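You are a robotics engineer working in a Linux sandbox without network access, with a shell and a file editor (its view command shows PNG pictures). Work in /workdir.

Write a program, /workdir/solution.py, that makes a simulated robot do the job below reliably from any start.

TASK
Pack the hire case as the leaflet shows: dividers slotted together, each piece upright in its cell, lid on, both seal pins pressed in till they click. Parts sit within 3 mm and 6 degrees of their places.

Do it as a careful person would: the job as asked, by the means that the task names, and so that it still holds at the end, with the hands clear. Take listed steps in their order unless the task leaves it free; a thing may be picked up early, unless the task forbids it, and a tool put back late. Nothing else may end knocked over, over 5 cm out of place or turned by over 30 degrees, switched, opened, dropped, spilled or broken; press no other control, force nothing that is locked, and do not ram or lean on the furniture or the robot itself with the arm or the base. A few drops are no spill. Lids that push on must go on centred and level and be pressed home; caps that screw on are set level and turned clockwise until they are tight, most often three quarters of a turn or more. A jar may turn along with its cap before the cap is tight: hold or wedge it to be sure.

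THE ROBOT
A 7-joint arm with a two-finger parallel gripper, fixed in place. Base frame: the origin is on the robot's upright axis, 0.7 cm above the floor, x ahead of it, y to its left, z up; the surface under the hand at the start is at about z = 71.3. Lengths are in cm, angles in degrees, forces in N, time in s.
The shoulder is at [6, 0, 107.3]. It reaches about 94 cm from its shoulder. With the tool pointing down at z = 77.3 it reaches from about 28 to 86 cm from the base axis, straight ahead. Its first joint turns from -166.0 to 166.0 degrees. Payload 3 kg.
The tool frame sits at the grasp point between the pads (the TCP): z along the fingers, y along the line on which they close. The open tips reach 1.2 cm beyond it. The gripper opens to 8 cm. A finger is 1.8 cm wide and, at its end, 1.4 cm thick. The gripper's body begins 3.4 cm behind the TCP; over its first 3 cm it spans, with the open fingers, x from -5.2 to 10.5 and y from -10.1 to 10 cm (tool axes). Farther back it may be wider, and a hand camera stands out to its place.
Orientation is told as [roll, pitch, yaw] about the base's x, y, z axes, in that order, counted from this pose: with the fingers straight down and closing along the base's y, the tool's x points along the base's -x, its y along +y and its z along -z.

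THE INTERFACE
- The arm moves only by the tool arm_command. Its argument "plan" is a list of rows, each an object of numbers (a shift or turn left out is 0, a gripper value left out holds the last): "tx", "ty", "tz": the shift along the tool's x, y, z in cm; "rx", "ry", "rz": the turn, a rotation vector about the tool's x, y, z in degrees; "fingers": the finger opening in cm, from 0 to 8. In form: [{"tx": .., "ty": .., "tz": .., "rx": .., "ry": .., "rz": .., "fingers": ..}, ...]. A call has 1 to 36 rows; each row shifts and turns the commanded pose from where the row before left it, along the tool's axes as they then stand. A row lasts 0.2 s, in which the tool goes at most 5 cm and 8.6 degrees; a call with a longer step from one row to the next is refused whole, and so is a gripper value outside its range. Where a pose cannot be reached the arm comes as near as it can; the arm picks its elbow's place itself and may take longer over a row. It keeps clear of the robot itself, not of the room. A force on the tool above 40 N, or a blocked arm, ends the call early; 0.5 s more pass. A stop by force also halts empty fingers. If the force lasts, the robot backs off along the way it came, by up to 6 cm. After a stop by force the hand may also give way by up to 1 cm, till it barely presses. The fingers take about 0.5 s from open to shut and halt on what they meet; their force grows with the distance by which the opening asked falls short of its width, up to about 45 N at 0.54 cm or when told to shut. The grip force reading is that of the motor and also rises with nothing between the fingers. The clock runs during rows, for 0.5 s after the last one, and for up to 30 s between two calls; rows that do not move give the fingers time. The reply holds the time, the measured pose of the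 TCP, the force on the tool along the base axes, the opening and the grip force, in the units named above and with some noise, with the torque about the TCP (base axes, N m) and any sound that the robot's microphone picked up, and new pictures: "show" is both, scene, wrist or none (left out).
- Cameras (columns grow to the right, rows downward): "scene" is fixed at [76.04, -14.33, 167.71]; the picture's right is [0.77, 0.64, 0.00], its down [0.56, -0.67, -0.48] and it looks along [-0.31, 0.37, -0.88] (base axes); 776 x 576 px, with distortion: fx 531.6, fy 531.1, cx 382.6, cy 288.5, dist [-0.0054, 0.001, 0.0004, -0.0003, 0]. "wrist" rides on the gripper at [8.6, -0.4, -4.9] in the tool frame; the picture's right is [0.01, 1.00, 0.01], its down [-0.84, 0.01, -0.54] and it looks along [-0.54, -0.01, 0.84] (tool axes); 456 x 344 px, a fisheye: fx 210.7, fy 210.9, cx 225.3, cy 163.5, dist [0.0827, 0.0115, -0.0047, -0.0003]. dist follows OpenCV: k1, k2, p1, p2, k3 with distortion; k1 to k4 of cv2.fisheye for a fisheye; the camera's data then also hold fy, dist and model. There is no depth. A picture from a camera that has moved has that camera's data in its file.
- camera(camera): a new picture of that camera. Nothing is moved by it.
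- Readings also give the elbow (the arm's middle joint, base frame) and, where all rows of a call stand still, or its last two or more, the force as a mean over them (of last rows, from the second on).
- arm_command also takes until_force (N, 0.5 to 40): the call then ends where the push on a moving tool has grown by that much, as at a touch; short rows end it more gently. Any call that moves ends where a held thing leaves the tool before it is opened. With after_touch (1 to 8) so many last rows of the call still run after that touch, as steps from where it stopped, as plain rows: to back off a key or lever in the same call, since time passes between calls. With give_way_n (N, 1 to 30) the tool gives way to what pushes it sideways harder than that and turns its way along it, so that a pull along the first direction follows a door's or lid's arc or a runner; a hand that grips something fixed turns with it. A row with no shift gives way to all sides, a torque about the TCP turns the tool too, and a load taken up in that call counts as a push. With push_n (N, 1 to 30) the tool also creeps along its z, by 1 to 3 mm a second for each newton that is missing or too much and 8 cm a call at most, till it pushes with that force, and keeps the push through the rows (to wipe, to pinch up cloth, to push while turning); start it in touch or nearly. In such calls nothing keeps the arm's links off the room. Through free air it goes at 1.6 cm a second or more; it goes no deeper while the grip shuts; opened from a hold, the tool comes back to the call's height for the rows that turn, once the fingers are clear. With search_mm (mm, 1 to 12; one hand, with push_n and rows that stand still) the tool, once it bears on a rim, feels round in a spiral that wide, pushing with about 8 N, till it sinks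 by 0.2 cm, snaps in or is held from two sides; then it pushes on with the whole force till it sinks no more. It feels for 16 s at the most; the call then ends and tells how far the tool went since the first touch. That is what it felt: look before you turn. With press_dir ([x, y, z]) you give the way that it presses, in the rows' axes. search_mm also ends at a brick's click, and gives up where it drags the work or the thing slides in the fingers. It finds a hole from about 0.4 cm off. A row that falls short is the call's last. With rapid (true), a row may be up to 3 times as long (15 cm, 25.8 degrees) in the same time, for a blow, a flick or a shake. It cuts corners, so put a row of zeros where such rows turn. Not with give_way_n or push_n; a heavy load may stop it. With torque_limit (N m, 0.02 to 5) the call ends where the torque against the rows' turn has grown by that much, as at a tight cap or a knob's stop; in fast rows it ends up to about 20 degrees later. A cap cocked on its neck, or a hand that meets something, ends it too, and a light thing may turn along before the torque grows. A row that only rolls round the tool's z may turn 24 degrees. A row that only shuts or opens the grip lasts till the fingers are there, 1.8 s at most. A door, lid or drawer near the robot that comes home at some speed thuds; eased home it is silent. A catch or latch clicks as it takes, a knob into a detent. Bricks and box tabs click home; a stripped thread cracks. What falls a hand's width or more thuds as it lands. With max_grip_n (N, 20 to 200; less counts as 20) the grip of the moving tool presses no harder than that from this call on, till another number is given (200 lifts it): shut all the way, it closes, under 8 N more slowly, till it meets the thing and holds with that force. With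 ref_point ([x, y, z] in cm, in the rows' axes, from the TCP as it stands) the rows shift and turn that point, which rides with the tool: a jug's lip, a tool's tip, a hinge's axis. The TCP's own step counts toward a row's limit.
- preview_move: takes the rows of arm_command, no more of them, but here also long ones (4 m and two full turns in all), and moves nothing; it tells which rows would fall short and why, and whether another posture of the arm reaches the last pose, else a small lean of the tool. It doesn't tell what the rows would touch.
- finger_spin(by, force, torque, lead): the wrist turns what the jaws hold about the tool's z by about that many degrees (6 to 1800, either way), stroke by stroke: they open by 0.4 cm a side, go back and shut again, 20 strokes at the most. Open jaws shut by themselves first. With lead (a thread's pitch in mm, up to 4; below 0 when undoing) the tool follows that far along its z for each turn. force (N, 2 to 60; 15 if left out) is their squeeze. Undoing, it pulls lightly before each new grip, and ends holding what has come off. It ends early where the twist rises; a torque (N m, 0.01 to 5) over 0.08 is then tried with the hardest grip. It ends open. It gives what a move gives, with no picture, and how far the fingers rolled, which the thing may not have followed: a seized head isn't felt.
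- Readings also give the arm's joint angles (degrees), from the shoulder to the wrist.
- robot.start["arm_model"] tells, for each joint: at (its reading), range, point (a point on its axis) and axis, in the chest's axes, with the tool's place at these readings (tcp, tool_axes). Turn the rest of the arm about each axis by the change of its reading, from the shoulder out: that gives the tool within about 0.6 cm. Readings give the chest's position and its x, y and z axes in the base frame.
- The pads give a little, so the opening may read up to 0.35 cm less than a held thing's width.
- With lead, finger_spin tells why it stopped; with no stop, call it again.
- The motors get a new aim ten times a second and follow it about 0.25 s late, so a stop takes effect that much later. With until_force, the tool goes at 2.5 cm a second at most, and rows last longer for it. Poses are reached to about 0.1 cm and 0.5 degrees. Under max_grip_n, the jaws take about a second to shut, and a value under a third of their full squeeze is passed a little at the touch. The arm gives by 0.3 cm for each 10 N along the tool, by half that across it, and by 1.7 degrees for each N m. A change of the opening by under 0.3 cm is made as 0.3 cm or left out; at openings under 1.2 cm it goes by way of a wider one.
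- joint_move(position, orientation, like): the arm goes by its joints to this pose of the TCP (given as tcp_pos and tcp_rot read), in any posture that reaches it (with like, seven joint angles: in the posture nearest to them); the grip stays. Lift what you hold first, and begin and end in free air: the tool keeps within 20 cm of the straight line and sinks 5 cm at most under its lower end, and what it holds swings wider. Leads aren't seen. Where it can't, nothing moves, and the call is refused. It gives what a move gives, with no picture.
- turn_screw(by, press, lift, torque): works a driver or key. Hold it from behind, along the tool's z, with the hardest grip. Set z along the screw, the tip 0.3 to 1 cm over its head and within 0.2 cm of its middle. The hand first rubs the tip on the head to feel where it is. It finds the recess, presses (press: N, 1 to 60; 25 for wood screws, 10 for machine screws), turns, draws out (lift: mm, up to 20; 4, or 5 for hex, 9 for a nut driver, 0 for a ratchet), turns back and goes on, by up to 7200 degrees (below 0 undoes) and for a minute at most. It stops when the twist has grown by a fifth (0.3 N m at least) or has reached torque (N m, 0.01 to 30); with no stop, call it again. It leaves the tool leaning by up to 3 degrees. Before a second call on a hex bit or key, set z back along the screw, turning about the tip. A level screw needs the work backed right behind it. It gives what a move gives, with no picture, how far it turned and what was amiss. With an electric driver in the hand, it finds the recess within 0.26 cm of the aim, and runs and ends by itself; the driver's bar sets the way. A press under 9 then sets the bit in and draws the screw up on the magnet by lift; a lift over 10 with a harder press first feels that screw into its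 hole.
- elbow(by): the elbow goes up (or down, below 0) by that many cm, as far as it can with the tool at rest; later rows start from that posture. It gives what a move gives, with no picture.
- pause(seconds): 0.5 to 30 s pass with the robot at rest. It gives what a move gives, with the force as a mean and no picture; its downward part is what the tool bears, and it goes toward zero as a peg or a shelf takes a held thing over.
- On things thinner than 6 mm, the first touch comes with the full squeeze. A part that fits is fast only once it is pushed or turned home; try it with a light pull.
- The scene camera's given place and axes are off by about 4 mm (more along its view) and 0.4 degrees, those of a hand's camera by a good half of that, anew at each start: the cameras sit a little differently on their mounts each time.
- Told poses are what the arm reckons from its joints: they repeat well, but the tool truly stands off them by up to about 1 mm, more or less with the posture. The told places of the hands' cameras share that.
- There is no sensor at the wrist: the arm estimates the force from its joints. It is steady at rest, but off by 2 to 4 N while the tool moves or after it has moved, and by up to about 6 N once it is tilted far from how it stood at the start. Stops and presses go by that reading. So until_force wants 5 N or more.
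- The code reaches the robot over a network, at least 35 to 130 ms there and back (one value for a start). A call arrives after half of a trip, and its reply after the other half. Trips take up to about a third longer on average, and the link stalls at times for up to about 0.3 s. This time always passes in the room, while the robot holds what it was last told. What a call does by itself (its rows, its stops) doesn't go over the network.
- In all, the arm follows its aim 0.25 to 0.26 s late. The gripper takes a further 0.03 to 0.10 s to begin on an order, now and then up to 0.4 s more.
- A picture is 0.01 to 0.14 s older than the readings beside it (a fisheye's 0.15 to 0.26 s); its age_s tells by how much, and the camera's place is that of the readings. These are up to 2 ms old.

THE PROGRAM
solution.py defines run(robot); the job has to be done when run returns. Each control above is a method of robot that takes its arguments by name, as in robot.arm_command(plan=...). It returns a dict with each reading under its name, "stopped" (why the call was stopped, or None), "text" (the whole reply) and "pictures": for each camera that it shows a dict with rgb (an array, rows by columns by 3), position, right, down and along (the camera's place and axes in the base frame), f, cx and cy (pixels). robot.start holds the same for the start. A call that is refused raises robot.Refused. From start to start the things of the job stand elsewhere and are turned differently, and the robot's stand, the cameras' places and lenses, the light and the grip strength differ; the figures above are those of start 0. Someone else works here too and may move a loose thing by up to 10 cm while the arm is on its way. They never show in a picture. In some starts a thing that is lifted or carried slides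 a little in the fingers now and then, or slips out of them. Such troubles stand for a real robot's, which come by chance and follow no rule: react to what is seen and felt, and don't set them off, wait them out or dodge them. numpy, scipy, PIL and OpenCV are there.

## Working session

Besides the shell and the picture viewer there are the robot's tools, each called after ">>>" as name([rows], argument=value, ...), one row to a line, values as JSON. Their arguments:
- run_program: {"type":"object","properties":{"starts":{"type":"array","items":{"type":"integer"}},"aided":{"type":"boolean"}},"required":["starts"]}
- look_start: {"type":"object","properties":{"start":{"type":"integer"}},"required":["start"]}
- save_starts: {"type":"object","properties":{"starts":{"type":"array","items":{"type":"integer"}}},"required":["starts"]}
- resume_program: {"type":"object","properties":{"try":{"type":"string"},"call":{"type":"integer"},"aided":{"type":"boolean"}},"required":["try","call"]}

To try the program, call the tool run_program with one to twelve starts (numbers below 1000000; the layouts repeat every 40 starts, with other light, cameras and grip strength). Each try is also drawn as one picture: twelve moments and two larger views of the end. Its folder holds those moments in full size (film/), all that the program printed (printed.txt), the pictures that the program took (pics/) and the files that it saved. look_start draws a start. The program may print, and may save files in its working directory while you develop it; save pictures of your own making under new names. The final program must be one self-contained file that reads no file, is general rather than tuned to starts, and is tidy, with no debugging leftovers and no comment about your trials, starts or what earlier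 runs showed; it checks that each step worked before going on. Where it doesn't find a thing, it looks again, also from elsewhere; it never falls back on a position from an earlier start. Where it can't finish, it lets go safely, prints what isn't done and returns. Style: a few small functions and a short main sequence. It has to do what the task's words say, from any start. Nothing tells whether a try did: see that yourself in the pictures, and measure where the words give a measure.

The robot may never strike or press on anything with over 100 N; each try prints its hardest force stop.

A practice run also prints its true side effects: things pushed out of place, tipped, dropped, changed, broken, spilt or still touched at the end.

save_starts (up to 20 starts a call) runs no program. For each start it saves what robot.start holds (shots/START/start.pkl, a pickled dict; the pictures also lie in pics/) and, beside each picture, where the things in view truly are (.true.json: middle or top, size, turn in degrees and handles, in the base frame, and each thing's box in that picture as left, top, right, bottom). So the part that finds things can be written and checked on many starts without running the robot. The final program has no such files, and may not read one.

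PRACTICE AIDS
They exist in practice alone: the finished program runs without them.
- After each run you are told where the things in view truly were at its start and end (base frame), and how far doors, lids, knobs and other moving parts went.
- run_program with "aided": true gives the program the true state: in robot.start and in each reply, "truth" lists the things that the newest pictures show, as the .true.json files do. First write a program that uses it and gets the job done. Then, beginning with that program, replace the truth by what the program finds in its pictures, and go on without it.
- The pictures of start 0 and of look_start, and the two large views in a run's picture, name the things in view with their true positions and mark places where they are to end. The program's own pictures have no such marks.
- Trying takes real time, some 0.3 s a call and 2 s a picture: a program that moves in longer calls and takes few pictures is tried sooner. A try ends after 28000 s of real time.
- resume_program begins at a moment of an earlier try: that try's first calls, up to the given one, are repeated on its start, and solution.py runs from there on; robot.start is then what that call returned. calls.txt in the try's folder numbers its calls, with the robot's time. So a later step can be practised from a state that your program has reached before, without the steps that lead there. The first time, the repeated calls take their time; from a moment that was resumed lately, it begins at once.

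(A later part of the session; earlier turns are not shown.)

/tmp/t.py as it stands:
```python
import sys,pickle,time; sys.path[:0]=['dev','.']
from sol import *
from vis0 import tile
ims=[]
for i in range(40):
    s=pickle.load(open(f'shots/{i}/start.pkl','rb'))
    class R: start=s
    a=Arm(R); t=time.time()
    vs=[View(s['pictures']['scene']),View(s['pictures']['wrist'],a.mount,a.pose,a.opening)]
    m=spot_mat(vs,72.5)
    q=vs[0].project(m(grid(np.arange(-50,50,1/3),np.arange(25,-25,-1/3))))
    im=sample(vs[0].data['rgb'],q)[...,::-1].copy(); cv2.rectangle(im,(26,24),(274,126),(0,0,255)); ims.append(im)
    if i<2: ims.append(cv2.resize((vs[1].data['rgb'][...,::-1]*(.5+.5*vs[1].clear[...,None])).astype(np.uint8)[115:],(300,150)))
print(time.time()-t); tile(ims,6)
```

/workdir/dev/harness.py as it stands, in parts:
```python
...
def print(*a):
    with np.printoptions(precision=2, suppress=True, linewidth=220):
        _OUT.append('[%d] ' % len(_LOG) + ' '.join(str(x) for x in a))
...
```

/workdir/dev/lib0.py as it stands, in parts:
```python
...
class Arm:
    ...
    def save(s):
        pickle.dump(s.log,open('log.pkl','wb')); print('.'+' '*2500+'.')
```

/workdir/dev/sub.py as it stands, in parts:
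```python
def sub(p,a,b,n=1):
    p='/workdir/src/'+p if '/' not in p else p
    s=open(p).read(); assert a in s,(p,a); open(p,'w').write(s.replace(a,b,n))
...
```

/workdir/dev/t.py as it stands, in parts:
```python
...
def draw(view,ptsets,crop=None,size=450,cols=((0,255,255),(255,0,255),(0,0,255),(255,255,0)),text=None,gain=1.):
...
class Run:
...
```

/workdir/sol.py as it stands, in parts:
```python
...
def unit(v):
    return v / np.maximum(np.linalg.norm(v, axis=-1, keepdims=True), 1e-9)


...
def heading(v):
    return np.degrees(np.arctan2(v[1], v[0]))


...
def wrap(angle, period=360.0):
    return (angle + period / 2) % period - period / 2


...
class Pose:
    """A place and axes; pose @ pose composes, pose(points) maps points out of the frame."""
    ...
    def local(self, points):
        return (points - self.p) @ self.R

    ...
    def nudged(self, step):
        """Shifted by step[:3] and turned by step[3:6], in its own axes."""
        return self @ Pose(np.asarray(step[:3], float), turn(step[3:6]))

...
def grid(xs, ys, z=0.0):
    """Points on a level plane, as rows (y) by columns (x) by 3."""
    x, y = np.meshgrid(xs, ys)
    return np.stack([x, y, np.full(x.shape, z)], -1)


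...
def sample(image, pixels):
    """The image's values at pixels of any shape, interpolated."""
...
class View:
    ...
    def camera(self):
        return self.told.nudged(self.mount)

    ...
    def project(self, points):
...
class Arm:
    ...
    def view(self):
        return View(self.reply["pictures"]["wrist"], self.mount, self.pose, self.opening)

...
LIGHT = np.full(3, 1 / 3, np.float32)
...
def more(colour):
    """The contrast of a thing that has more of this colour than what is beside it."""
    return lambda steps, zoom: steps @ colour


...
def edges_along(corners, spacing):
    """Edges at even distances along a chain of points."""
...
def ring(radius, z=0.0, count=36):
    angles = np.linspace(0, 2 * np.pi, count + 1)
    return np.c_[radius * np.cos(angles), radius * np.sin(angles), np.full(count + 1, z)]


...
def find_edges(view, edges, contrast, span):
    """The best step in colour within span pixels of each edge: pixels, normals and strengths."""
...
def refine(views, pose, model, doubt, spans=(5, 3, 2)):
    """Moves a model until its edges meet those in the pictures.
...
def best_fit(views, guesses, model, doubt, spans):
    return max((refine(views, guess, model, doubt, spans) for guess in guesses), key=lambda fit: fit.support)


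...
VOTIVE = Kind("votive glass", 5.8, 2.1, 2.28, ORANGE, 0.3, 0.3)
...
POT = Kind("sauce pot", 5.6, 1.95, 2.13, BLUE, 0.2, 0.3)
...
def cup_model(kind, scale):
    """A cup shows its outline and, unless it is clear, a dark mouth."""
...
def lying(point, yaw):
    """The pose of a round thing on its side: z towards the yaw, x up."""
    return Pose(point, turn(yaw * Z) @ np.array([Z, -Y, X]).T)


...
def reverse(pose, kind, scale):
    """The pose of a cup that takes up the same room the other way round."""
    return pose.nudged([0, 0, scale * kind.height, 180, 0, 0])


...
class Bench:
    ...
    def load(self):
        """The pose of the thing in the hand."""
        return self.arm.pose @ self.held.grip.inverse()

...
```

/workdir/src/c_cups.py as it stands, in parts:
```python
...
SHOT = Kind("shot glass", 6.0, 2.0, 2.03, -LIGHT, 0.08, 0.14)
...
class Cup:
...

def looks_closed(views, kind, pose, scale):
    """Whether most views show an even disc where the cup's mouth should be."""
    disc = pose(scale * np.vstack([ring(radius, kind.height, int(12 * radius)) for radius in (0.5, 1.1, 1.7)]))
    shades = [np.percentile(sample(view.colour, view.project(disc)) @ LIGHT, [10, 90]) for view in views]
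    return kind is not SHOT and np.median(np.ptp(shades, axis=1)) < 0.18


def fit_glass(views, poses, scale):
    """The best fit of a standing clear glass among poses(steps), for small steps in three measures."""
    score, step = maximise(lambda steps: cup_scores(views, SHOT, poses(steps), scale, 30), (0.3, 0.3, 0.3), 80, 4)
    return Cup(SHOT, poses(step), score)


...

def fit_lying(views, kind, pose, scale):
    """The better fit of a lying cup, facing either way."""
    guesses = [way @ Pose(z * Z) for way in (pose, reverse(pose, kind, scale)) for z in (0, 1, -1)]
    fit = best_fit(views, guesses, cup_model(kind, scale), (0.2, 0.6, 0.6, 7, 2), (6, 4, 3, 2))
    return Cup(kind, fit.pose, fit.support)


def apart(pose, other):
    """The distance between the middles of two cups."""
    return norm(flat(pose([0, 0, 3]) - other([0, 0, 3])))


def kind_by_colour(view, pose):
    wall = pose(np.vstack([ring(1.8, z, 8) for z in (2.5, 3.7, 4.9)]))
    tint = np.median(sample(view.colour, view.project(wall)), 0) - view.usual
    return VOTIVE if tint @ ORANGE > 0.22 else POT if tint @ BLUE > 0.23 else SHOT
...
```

View /tmp/a.png

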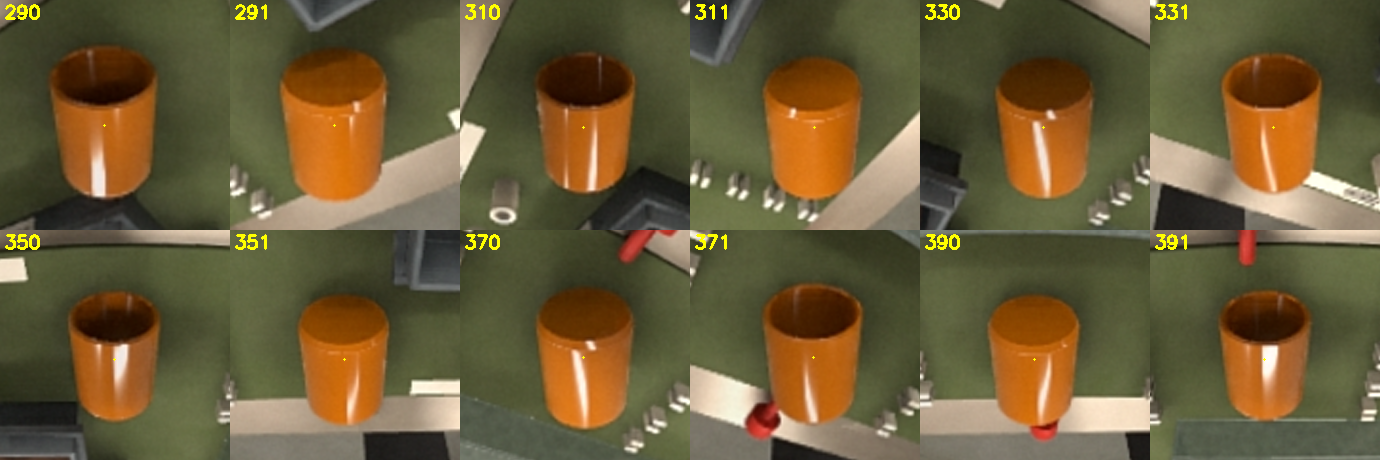

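```bash
cd /workdir && cat > /tmp/e2.py <<'E'
exec(open('/workdir/dev/td.py').read())
import gc
ims=[]
def shades(view,kind,pose,scale):
    disc = pose(scale * np.vstack([ring(radius, kind.height, int(12 * radius)) for radius in (0.5, 1.1, 1.7)]))
    return np.percentile(sample(view.colour, view.project(disc)) @ LIGHT, [10, 50, 90])
for f in sorted(glob.glob('/workdir/runs/0[3-6]*/out.txt')):
    T=open(f).read().splitlines()
    if not any(' ends ' in l for l in T): continue
    r=Run(f.split('/')[-2])
    if not hasattr(r,'case'): continue
    for a,b in zip(T,T[1:]):
        m=re.match(r'\[(\d+)\]\s+ends \[(.*?)\] (\S+) (\S+) (\S+)',b)
        if not m or 'shot' in a or float(m[5])<.42: continue
        kind=VOTIVE if 'votive' in a else POT; j=int(m[1])
        pose=lying(r.case(np.array(m[2].split(),float)),float(m[4])+r.case.yaw).nudged([0,0,0,0,90-float(m[3]),0])
        ids=[i for i in r.idx if i<j][-5:]; V=[r.view(i) for i in ids]
        ways=[pose,reverse(pose,kind,r.scale)]
        fv=[max(V,key=lambda v:unit(w.local(v.camera.p)-kind.height*Z)[2]) for w in ways]
        S=[shades(v,kind,w,r.scale) for v,w in zip(fv,ways)]
        k=int(S[1][0]<S[0][0])
        print(f.split('/')[-2],j,kind.name[:3],m[3],'flip' if k else 'same',S[k].round(2),S[1-k].round(2),[round(unit(w.local(v.camera.p)-kind.height*Z)[2],2) for v,w in zip(fv,ways)])
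        c=pose([0,0,3])
        ims.append(np.vstack([draw(fv[q],[ways[q]([0,0,kind.height*r.scale])],crop=c+grid([-3,3],[-3,3]).reshape(-1,3),size=90,text=len(ims) if q==k else None) for q in (k,1-k)]))
        r.cache.clear()
    del r; gc.collect()
while len(ims)%18: ims.append(0*ims[0])
cv2.imwrite('/tmp/a.png',np.vstack([np.hstack(ims[k:k+18]) for k in range(0,len(ims),18)]))
E
rm -f /tmp/a.png; timeout 550 python3 /tmp/e2.py | sed 's/np.float64//g' | cat -n
```

```text
     1	030_start8 204 vot 88 flip [3.43 3.51 3.54] [4.2  4.33 4.57] [(0.61), (0.55)]
     2	030_start8 262 vot 88 flip [3.5  3.56 3.6 ] [4.17 4.29 4.45] [(0.61), (0.55)]
     3	030_start8 424 vot 89 flip [3.9  3.98 4.47] [4.48 4.51 4.54] [(0.04), (0.55)]
     4	030_start8 460 vot 89 flip [3.93 4.02 4.54] [4.47 4.52 4.59] [(0.04), (0.55)]
     5	031_start16 84 vot 88 flip [3.52 3.63 4.15] [3.77 3.94 4.09] [(0.52), (0.55)]
     6	031_start16 141 vot 88 flip [3.5  3.57 3.89] [3.79 3.96 4.22] [(0.51), (0.54)]
     7	031_start16 206 vot 87 flip [3.54 3.61 3.88] [3.77 3.9  4.21] [(0.52), (0.54)]
     8	031_start16 265 vot 88 flip [3.56 3.66 4.16] [3.77 3.92 4.13] [(0.5), (0.57)]
     9	031_start22 77 vot 101 flip [3.5  3.63 4.2 ] [4.2  4.29 4.32] [(0.41), (0.61)]
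    10	031_start22 110 vot 79 same [3.55 3.64 4.16] [4.21 4.27 4.33] [(0.63), (0.39)]
    11	031_start22 145 vot 92 same [3.64 3.7  3.85] [3.93 4.03 4.3 ] [(0.44), (0.61)]
    12	031_start22 165 vot 93 same [3.6  3.67 4.05] [3.95 4.08 4.35] [(0.44), (0.62)]
    13	031_start22 185 vot 92 same [3.5  3.6  3.81] [3.94 4.05 4.25] [(0.55), (0.61)]
    14	031_start22 205 vot 92 same [3.59 3.65 3.8 ] [3.93 4.03 4.24] [(0.44), (0.61)]
    15	031_start22 227 vot 92 same [3.58 3.64 3.8 ] [3.92 4.02 4.35] [(0.44), (0.6)]
    16	031_start22 261 vot 92 same [3.65 3.69 3.89] [4.02 4.13 4.45] [(0.44), (0.61)]
    17	031_start22 294 vot 91 same [3.54 3.63 3.97] [3.91 4.01 4.11] [(0.57), (0.59)]
    18	031_start22 314 vot 93 same [3.62 3.75 4.2 ] [3.9  4.01 4.29] [(0.43), (0.62)]
    19	031_start22 334 vot 92 same [3.64 3.7  3.88] [3.9  4.   4.32] [(0.45), (0.6)]
    20	031_start22 355 vot 92 same [3.53 3.62 3.91] [3.89 4.01 4.21] [(0.55), (0.61)]
    21	031_start22 375 vot 92 same [3.64 3.71 3.91] [3.91 4.01 4.37] [(0.44), (0.6)]
    22	031_start25 72 vot 91 flip [3.44 3.57 3.76] [4.32 4.4  4.49] [(0.35), (0.59)]
    23	031_start25 104 vot 91 flip [3.61 3.76 3.91] [3.71 3.84 4.  ] [(0.57), (0.59)]
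    24	031_start25 121 vot 91 flip [3.63 3.72 3.87] [3.74 3.83 3.99] [(0.56), (0.59)]
    25	031_start25 144 vot 91 flip [3.61 3.74 3.91] [3.75 3.84 4.04] [(0.56), (0.59)]
    26	031_start25 168 vot 91 flip [3.64 3.75 3.9 ] [3.71 3.84 3.95] [(0.56), (0.59)]
    27	031_start30 81 vot 89 same [3.54 3.64 3.73] [3.62 3.7  4.35] [(0.61), (0.57)]
    28	031_start30 134 vot 90 flip [3.52 3.62 4.17] [3.6  3.7  3.77] [(0.59), (0.59)]
    29	031_start30 181 vot 89 same [3.52 3.61 3.69] [3.59 3.7  4.25] [(0.61), (0.57)]
    30	031_start30 186 sau 90 flip [3.04 3.17 4.53] [4.19 4.28 4.64] [(0.39), (0.59)]
    31	031_start5 65 vot 89 flip [3.47 3.6  3.87] [3.61 3.69 3.82] [(0.6), (0.57)]
    32	031_start5 92 vot 89 flip [3.41 3.56 3.67] [3.87 3.93 4.04] [(0.61), (0.56)]
    33	031_start9 92 vot 89 flip [3.4  3.5  3.68] [3.82 3.9  3.96] [(0.5), (0.57)]
    34	031_start9 139 vot 89 flip [3.46 3.58 3.68] [3.92 4.   4.09] [(0.49), (0.58)]
    35	031_start9 181 vot 89 flip [3.46 3.55 3.67] [3.88 3.97 4.05] [(0.51), (0.58)]
    36	031_start9 186 sau 91 same [3.46 3.68 3.94] [3.48 3.63 3.83] [(0.59), (0.6)]
    37	032_start67 410 sau 89 same [3.66 3.8  4.37] [4.15 4.21 4.71] [(0.39), (0.57)]
    38	032_start67 438 sau 88 same [3.68 3.94 4.23] [4.2  4.29 4.93] [(0.28), (0.55)]
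    39	033_start68 210 vot 91 same [3.75 3.85 4.1 ] [4.17 4.27 4.33] [(0.3), (0.59)]
    40	033_start68 291 vot 91 same [3.45 3.56 3.97] [4.1  4.16 4.25] [(0.57), (0.58)]
    41	041_start83 327 vot 89 flip [3.48 3.62 3.77] [3.49 3.61 4.48] [(0.51), (0.56)]
    42	042_start110 344 sau 89 same [3.54 3.78 3.96] [3.73 3.84 3.96] [(0.61), (0.56)]
    43	046_start114 261 vot 91 same [3.59 3.69 4.06] [3.77 3.92 4.09] [(0.58), (0.48)]
    44	046_start114 372 vot 90 same [3.52 3.59 4.51] [3.83 3.96 4.16] [(0.61), (0.45)]
    45	046_start114 634 sau 89 same [3.58 3.85 4.  ] [3.97 4.07 4.27] [(0.61), (0.46)]
    46	046_start114 706 sau 88 same [3.58 3.8  3.97] [4.01 4.1  4.24] [(0.62), (0.45)]
    47	046_start114 718 sau 88 same [3.63 3.89 4.09] [4.07 4.19 4.33] [(0.62), (0.45)]
    48	046_start119 261 vot 92 same [3.81 3.92 4.08] [4.23 4.32 4.42] [(0.55), (0.5)]
    49	046_start80 335 vot 92 same [3.33 3.6  4.08] [4.11 4.24 4.35] [(0.55), (0.6)]
    50	046_start80 647 vot 92 same [3.33 3.64 4.03] [4.33 4.44 4.78] [(0.54), (0.61)]
    51	046_start80 673 vot 91 same [3.25 3.53 4.05] [4.03 4.15 4.22] [(0.57), (0.58)]
    52	046_start82 357 vot 91 same [3.4  3.47 3.89] [3.49 3.65 4.25] [(0.57), (0.58)]
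    53	046_start82 416 sau 91 same [3.5  3.67 4.54] [3.63 3.83 3.99] [(0.57), (0.48)]
    54	046_start84 755 sau 87 same [3.59 3.71 3.97] [3.65 3.78 3.97] [(0.64), (0.52)]
    55	047_start118 515 sau 89 same [3.71 3.88 4.16] [4.25 4.34 4.64] [(0.5), (0.57)]
    56	047_start118 565 sau 89 same [3.65 3.82 4.19] [4.14 4.22 4.6 ] [(0.5), (0.57)]
    57	051_start126 419 sau 89 same [3.62 3.79 4.06] [3.93 4.03 4.15] [(0.5), (0.56)]
    58	059_start145 27 vot 38 same [3.38 3.77 4.68] [4.3  4.36 4.39] [(0.96), (-0.28)]
    59	059_start145 50 vot 38 same [3.34 3.77 4.65] [4.3  4.35 4.39] [(0.96), (-0.28)]
    60	060_start21 65 vot 89 flip [3.36 3.6  4.4 ] [4.5  4.66 5.26] [(0.06), (0.56)]
    61	060_start21 84 vot 93 same [3.32 3.53 4.13] [3.68 3.92 4.31] [(0.54), (0.31)]
    62	060_start21 110 vot 92 same [3.34 3.56 4.19] [3.75 4.01 4.87] [(0.56), (0.5)]
    63	060_start21 136 vot 93 same [3.36 3.58 4.  ] [3.71 3.94 4.71] [(0.54), (0.52)]
    64	060_start21 162 vot 92 same [3.3  3.54 3.77] [3.73 3.93 4.75] [(0.55), (0.52)]
    65	060_start21 185 vot 92 same [3.3  3.53 3.74] [3.81 4.04 4.8 ] [(0.55), (0.5)]
    66	060_start23 66 vot 92 same [3.68 3.75 3.9 ] [3.89 4.07 4.21] [(0.54), (0.37)]
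    67	060_start23 88 vot 93 same [3.63 3.74 3.88] [3.99 4.11 4.28] [(0.52), (0.39)]
    68	060_start23 115 vot 92 same [3.57 3.67 3.9 ] [3.88 4.03 4.13] [(0.53), (0.49)]
    69	060_start23 135 vot 93 flip [3.45 3.66 4.28] [3.57 3.71 4.04] [(0.52), (0.61)]
    70	060_start23 155 vot 93 same [3.52 3.68 3.99] [3.59 3.71 3.88] [(0.52), (0.6)]
    71	060_start23 177 vot 93 same [3.53 3.67 3.97] [3.68 3.79 4.07] [(0.52), (0.6)]
    72	060_start23 206 vot 93 same [3.61 3.74 4.01] [3.65 3.8  3.96] [(0.52), (0.61)]
    73	060_start23 233 vot 91 same [3.63 3.77 4.34] [4.   4.12 4.19] [(0.55), (0.47)]
    74	060_start23 255 vot 91 same [3.65 3.83 4.42] [4.14 4.27 4.33] [(0.55), (0.47)]
    75	060_start23 282 vot 91 same [3.69 3.9  4.49] [4.1  4.24 4.3 ] [(0.55), (0.47)]
    76	060_start23 309 vot 92 same [3.34 3.55 3.82] [3.88 4.03 4.13] [(0.53), (0.59)]
    77	060_start30 65 vot 93 flip [3.41 3.49 3.61] [3.9  3.95 4.03] [(0.43), (0.64)]
    78	060_start30 87 vot 88 same [3.34 3.46 3.61] [3.92 3.97 4.05] [(0.62), (0.45)]
    79	060_start30 115 vot 93 flip [3.17 3.29 3.43] [3.72 3.82 3.88] [(0.54), (0.63)]
    80	060_start30 135 vot 89 same [3.59 3.68 3.88] [3.78 3.86 4.13] [(0.61), (0.57)]
    81	060_start30 155 vot 93 flip [3.21 3.56 3.78] [3.78 3.87 3.96] [(0.55), (0.63)]
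    82	060_start30 175 vot 92 flip [3.58 3.68 4.17] [3.75 3.9  3.95] [(0.55), (0.5)]
    83	060_start30 195 vot 88 same [3.5  3.58 3.78] [3.57 3.66 3.7 ] [(0.62), (0.55)]
    84	060_start30 218 vot 88 same [3.51 3.59 3.83] [3.59 3.66 3.72] [(0.62), (0.55)]
    85	060_start30 249 vot 88 same [3.5  3.57 3.78] [3.55 3.65 3.7 ] [(0.62), (0.55)]
    86	060_start30 277 vot 91 same [3.36 3.48 3.61] [3.75 3.84 4.15] [(0.58), (0.5)]
    87	060_start30 300 vot 90 same [3.47 3.6  3.69] [3.65 3.76 3.91] [(0.59), (0.49)]
    88	060_start30 331 vot 95 flip [3.4  3.57 3.92] [3.72 3.84 3.92] [(0.41), (0.66)]
    89	060_start30 359 vot 88 same [3.63 3.72 3.98] [3.64 3.74 3.85] [(0.62), (0.56)]
    90	060_start30 379 vot 91 same [3.32 3.59 3.94] [3.83 3.95 4.06] [(0.58), (0.6)]
    91	060_start30 399 vot 93 flip [3.18 3.4  4.03] [3.83 3.93 3.99] [(0.54), (0.63)]
    92	060_start30 420 vot 90 same [3.48 3.58 3.78] [3.62 3.67 3.72] [(0.59), (0.58)]
    93	060_start30 440 vot 91 flip [3.14 3.31 3.59] [3.83 3.94 4.  ] [(0.57), (0.6)]
    94	061_start30 234 vot 91 same [3.32 3.45 4.19] [3.88 3.96 4.23] [(0.59), (0.61)]
    95	061_start30 260 vot 91 same [3.29 3.43 4.34] [3.88 3.99 4.21] [(0.58), (0.59)]
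    96	061_start30 292 vot 93 same [3.13 3.54 4.39] [3.69 3.9  4.05] [(0.56), (0.61)]
    97	061_start30 312 vot 92 flip [3.27 3.4  4.35] [3.78 3.92 4.03] [(0.55), (0.62)]
    98	061_start30 332 vot 90 flip [3.61 3.67 4.34] [3.61 3.74 4.25] [(0.58), (0.6)]
    99	061_start30 352 vot 91 flip [3.25 3.44 4.62] [3.79 3.92 4.01] [(0.56), (0.62)]
   100	061_start30 372 vot 90 same [3.5  3.65 4.17] [3.7  3.78 4.44] [(0.58), (0.6)]
   101	061_start30 392 vot 91 same [3.35 3.53 4.47] [3.93 3.99 4.18] [(0.6), (0.59)]
   102	061_start30 507 sau 89 same [3.47 3.57 4.24] [4.05 4.14 4.21] [(0.63), (0.45)]
   103	061_start30 534 sau 89 same [3.32 3.43 3.87] [4.03 4.12 4.19] [(0.63), (0.45)]
```

View /tmp/a.png

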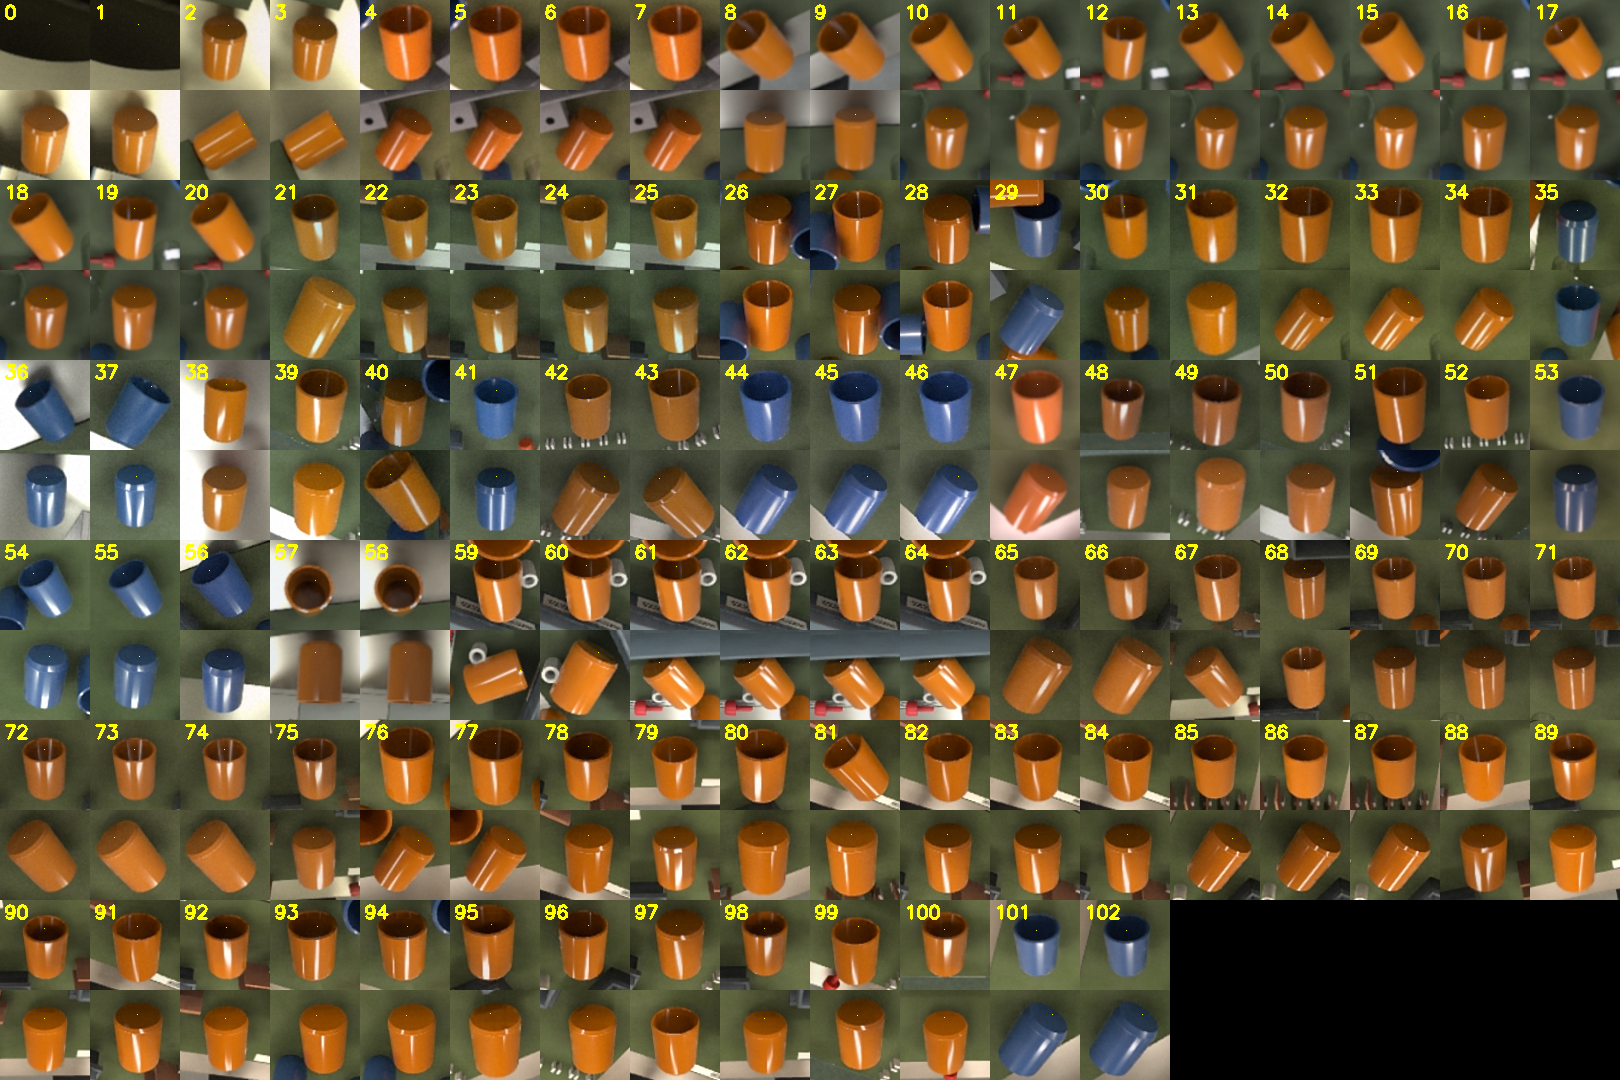

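```bash
cd /workdir && cat > /tmp/e3.py <<'E'
exec(open('/workdir/dev/td.py').read())
import gc
wrong={2,3,26,28,35,40,68,97}; n=0; OUT=[]
def feats(view,kind,pose,scale):
    disc = pose(scale * np.vstack([ring(radius, kind.height, int(12 * radius)) for radius in (0.5, 1.1, 1.7)]))
    sh=np.percentile(sample(view.colour, view.project(disc)) @ LIGHT, [10, 50, 90])
    mouth = scale * edges_along(ring(2.0, kind.height), 0.25)
    far=mouth[mouth[:,0,0]<0.3]
    s=find_edges(view,pose(far),more(-LIGHT),2)[2]
    return [*sh,np.median(s),s.mean(),unit(pose.local(view.camera.p)-kind.height*Z)[2]]
for f in sorted(glob.glob('/workdir/runs/0[3-6]*/out.txt')):
    T=open(f).read().splitlines()
    if not any(' ends ' in l for l in T): continue
    r=Run(f.split('/')[-2])
    if not hasattr(r,'case'): continue
    for a,b in zip(T,T[1:]):
        m=re.match(r'\[(\d+)\]\s+ends \[(.*?)\] (\S+) (\S+) (\S+)',b)
        if not m or 'shot' in a or float(m[5])<.42: continue
        kind=VOTIVE if 'votive' in a else POT; j=int(m[1])
        pose=lying(r.case(np.array(m[2].split(),float)),float(m[4])+r.case.yaw).nudged([0,0,0,0,90-float(m[3]),0])
        ids=[i for i in r.idx if i<j][-5:]; V=[r.view(i) for i in ids]
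        ways=[pose,reverse(pose,kind,r.scale)]
        fv=[max(V,key=lambda v:unit(w.local(v.camera.p)-kind.height*Z)[2]) for w in ways]
        S=[feats(v,kind,w,r.scale) for v,w in zip(fv,ways)]
        k=int(S[1][0]<S[0][0]); k=1-k if n in wrong else k
        fits=[refine(V,w,cup_model(kind,r.scale),(0.2,0.6,0.6,7,2),(3,2)) for w in ways]
        S2=[feats(v,kind,w.pose,r.scale)+[w.support] for v,w in zip(fv,fits)]
        OUT.append([S[k]+S2[k],S[1-k]+S2[1-k]]); n+=1
        r.cache.clear()
    del r; gc.collect()
np.save('/tmp/ends.npy',np.array(OUT))
E
timeout 570 python3 /tmp/e3.py; python3 - <<'E'
import numpy as np
np.set_printoptions(precision=2,suppress=True,linewidth=200)
A=np.load('/tmp/ends.npy'); D=A[:,0]-A[:,1]
for name,d in [('dark10',-D[:,0]),('rimmed',D[:,3]),('rimmean',D[:,4]),('dark10r',-D[:,6]),('rimmed_r',D[:,9]),('rimmean_r',D[:,10]),('support',D[:,12]),('combo',D[:,3]-.3*D[:,0]),('combo_r',D[:,9]-.3*D[:,6])]:
    o=np.argsort(d)[:12]; print(name,(d<=0).sum(),o,d[o])
E
```

```text
dark10 8 [ 2  3 68 26 28 35 40 97 88 71 84 53] [-0.57 -0.54 -0.11 -0.09 -0.07 -0.02 -0.01 -0.    0.01  0.04  0.05  0.06]
rimmed 15 [ 36  37  98   1  68  40  96  43  52 100  30  95] [-0.19 -0.06 -0.06 -0.06 -0.04 -0.03 -0.03 -0.02 -0.02 -0.01 -0.01 -0.01]
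rimmean 11 [36  1  0 68 30  3 37 40  2 41 79 91] [-0.2  -0.18 -0.11 -0.04 -0.04 -0.03 -0.02 -0.02 -0.02 -0.01 -0.01  0.01]
dark10r 6 [ 2  3 68 28 26 97 88 40 53 35 84 71] [-0.57 -0.52 -0.13 -0.08 -0.07 -0.02  0.01  0.03  0.03  0.03  0.05  0.06]
rimmed_r 7 [ 3  2  1  0 68 52 30 79 57 41 91 58] [-0.27 -0.26 -0.16 -0.12 -0.1  -0.05 -0.01  0.    0.01  0.02  0.02  0.03]
rimmean_r 8 [ 3  2  0  1 68 30 79 41 91 83 84 52] [-0.31 -0.3  -0.24 -0.24 -0.16 -0.04 -0.   -0.    0.01  0.01  0.03  0.03]
support 11 [52 57 78 99 87  0 58  1 92 81 90 80] [-0.1  -0.09 -0.08 -0.06 -0.06 -0.05 -0.04 -0.03 -0.02 -0.02 -0.01  0.  ]
combo 5 [ 3  2 68 36 40 53 35 52 30 97 84 83] [-0.16 -0.15 -0.08 -0.04 -0.04  0.01  0.02  0.02  0.03  0.04  0.05  0.06]
combo_r 4 [ 2  3 68 52  1 35 30 83 84 79 53 82] [-0.43 -0.43 -0.14 -0.    0.04  0.04  0.04  0.05  0.05  0.05  0.06  0.07]
```

```bash
cd /workdir && python3 - <<'E'
import numpy as np
np.set_printoptions(precision=2,suppress=True,linewidth=200)
A=np.load('/tmp/ends.npy'); D=A[:,0]-A[:,1]
for ws,wd,wr in [(1,.2,0),(1,.3,0),(1,.5,0),(1,.3,1),(1,.3,.5),(1,.5,1)]:
    d=ws*D[:,12]-wd*D[:,6]+wr*D[:,9]; o=np.argsort(d)[:10]; print((ws,wd,wr),(d<=0).sum(),o,d[o])
print(A[[2,3,59,68],:,5])
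E
```

```text
(1, 0.2, 0) 4 [ 2  3 52 99 87 68 81 78 86 67] [-0.09 -0.08 -0.07 -0.02  0.01  0.01  0.02  0.04  0.07  0.08]
(1, 0.3, 0) 4 [ 2  3 52 99 68 81 87 97 86 78] [-0.14 -0.13 -0.05 -0.    0.    0.04  0.05  0.08  0.09  0.09]
(1, 0.5, 0) 4 [ 2  3 68 52 99 81 97 28 84 69] [-0.26 -0.24 -0.02 -0.02  0.04  0.08  0.08  0.09  0.1   0.11]
(1, 0.3, 1) 4 [ 2  3 52 68  1  0 99 30 84 83] [-0.41 -0.41 -0.1  -0.1   0.01  0.06  0.11  0.12  0.13  0.15]
(1, 0.3, 0.5) 4 [ 2  3 52 68 99  1 81 84  0 30] [-0.28 -0.27 -0.08 -0.05  0.06  0.09  0.11  0.11  0.12  0.13]
(1, 0.5, 1) 4 [ 2  3 68 52 84  1 99 30 83 82] [-0.52 -0.51 -0.12 -0.07  0.14  0.14  0.15  0.16  0.16  0.19]
[[0.04 0.55]
 [0.04 0.55]
 [0.56 0.06]
 [0.52 0.61]]
```

```bash
cd /workdir && cat dev/sub.py && grep -n "mouth_shades" src/*.py; python3 - <<'E'
exec(open('/workdir/dev/sub.py').read())
import os
f='/workdir/src/c_cups.py'; s=open(f).read()
a=s[s.index('def looks_closed'):s.index('def fit_glass')]
b='''def mouth_shades(view, kind, pose, scale):
    """The dark and the light of the disc where the cup's mouth should be."""
    disc = pose(scale * np.vstack([ring(radius, kind.height, int(12 * radius)) for radius in (0.5, 1.1, 1.7)]))
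    return np.percentile(sample(view.colour, view.project(disc)) @ LIGHT, [10, 90])


def looks_closed(views, kind, pose, scale):
    """Whether most views show an even disc where the cup's mouth should be."""
    return kind is not SHOT and np.median([np.ptp(mouth_shades(view, kind, pose, scale)) for view in views]) < 0.18


'''
c=s[s.index('def fit_lying'):s.index('def apart')]
d='''def fit_lying(views, kind, pose, scale):
    """The better fit of a lying cup, facing either way. Unless it is clear, its mouth tends to be the darker end."""
    def fit_from(way):
        guesses = [way @ Pose(z * Z) for z in (0, 1, -1)]
        return best_fit(views, guesses, cup_model(kind, scale), (0.2, 0.6, 0.6, 7, 2), (6, 4, 3, 2))

    def merit(fit):
        facing = max(views, key=lambda view: unit(fit.pose.local(view.camera.p) - kind.height * Z)[2])
        return fit.support - 0.3 * (kind is not SHOT) * mouth_shades(facing, kind, fit.pose, scale)[0]

    best = max(fit_from(pose), fit_from(reverse(pose, kind, scale)), key=merit)
    return Cup(kind, best.pose, best.support)


'''
if 'def mouth_shades' not in s:
    open(f,'w').write(s.replace(a,b).replace(c,d))
E
dev/mk.sh dev/harness.py && python3 dev/final.py
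```

```text
def sub(p,a,b,n=1):
    p='/workdir/src/'+p if '/' not in p else p
    s=open(p).read(); assert a in s,(p,a); open(p,'w').write(s.replace(a,b,n))
def cut(p,a,b,new):
    """replaces from a up to (not including) b; b None = the end"""
    p='/workdir/src/'+p; s=open(p).read(); i=s.index(a); j=len(s) if b is None else s.index(b,i+1); open(p,'w').write(s[:i]+new+s[j:])
unused var differs {'zoom'}
unused var feature {'shown'}
2411 lines; over 120: 0 prints: 2
```

```bash
cd /workdir && cat > /tmp/e4.py <<'E'
exec(open('/workdir/dev/td.py').read())
r=Run('061_start30'); T=open(r.path+'/out.txt').read().splitlines()
for a,b in zip(T,T[1:]):
    m=re.match(r'\[(\d+)\]\s+ends \[(.*?)\] (\S+) (\S+) (\S+)',b)
    if not m or float(m[5])<.42: continue
    kind=VOTIVE if 'votive' in a else POT if 'pot' in a else SHOT; j=int(m[1])
    pose=lying(r.case(np.array(m[2].split(),float)),float(m[4])+r.case.yaw)
    V=[r.view(i) for i in [i for i in r.idx if i<j][-5:]]
    c=fit_lying(V,kind,pose,r.scale); print(j,kind.name,'before',m[4],m[5],'now',round(wrap(heading(c.pose.R[:,2])-r.case.yaw)),round(c.support,2)); r.cache.clear()
E
timeout 400 python3 /tmp/e4.py; df -h /workdir | tail -1
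```

```text
234 votive glass before -148 0.75 now -148 0.75
260 votive glass before -148 0.78 now -148 0.79
292 votive glass before -120 0.73 now -120 0.73
312 votive glass before 30 0.69 now -150 0.68
332 votive glass before 120 0.75 now 120 0.75
352 votive glass before 90 0.72 now -90 0.71
372 votive glass before 119 0.69 now 119 0.69
392 votive glass before -90 0.74 now -90 0.74
507 sauce pot before -70 0.9 now -70 0.91
534 sauce pot before -70 0.92 now -70 0.92
638 shot glass before -86 0.85 now -86 0.85
689 shot glass before -19 0.86 now -19 0.86
722 shot glass before 90 0.84 now 90 0.83
/dev/vda        252G   12G   70G  15% /
```

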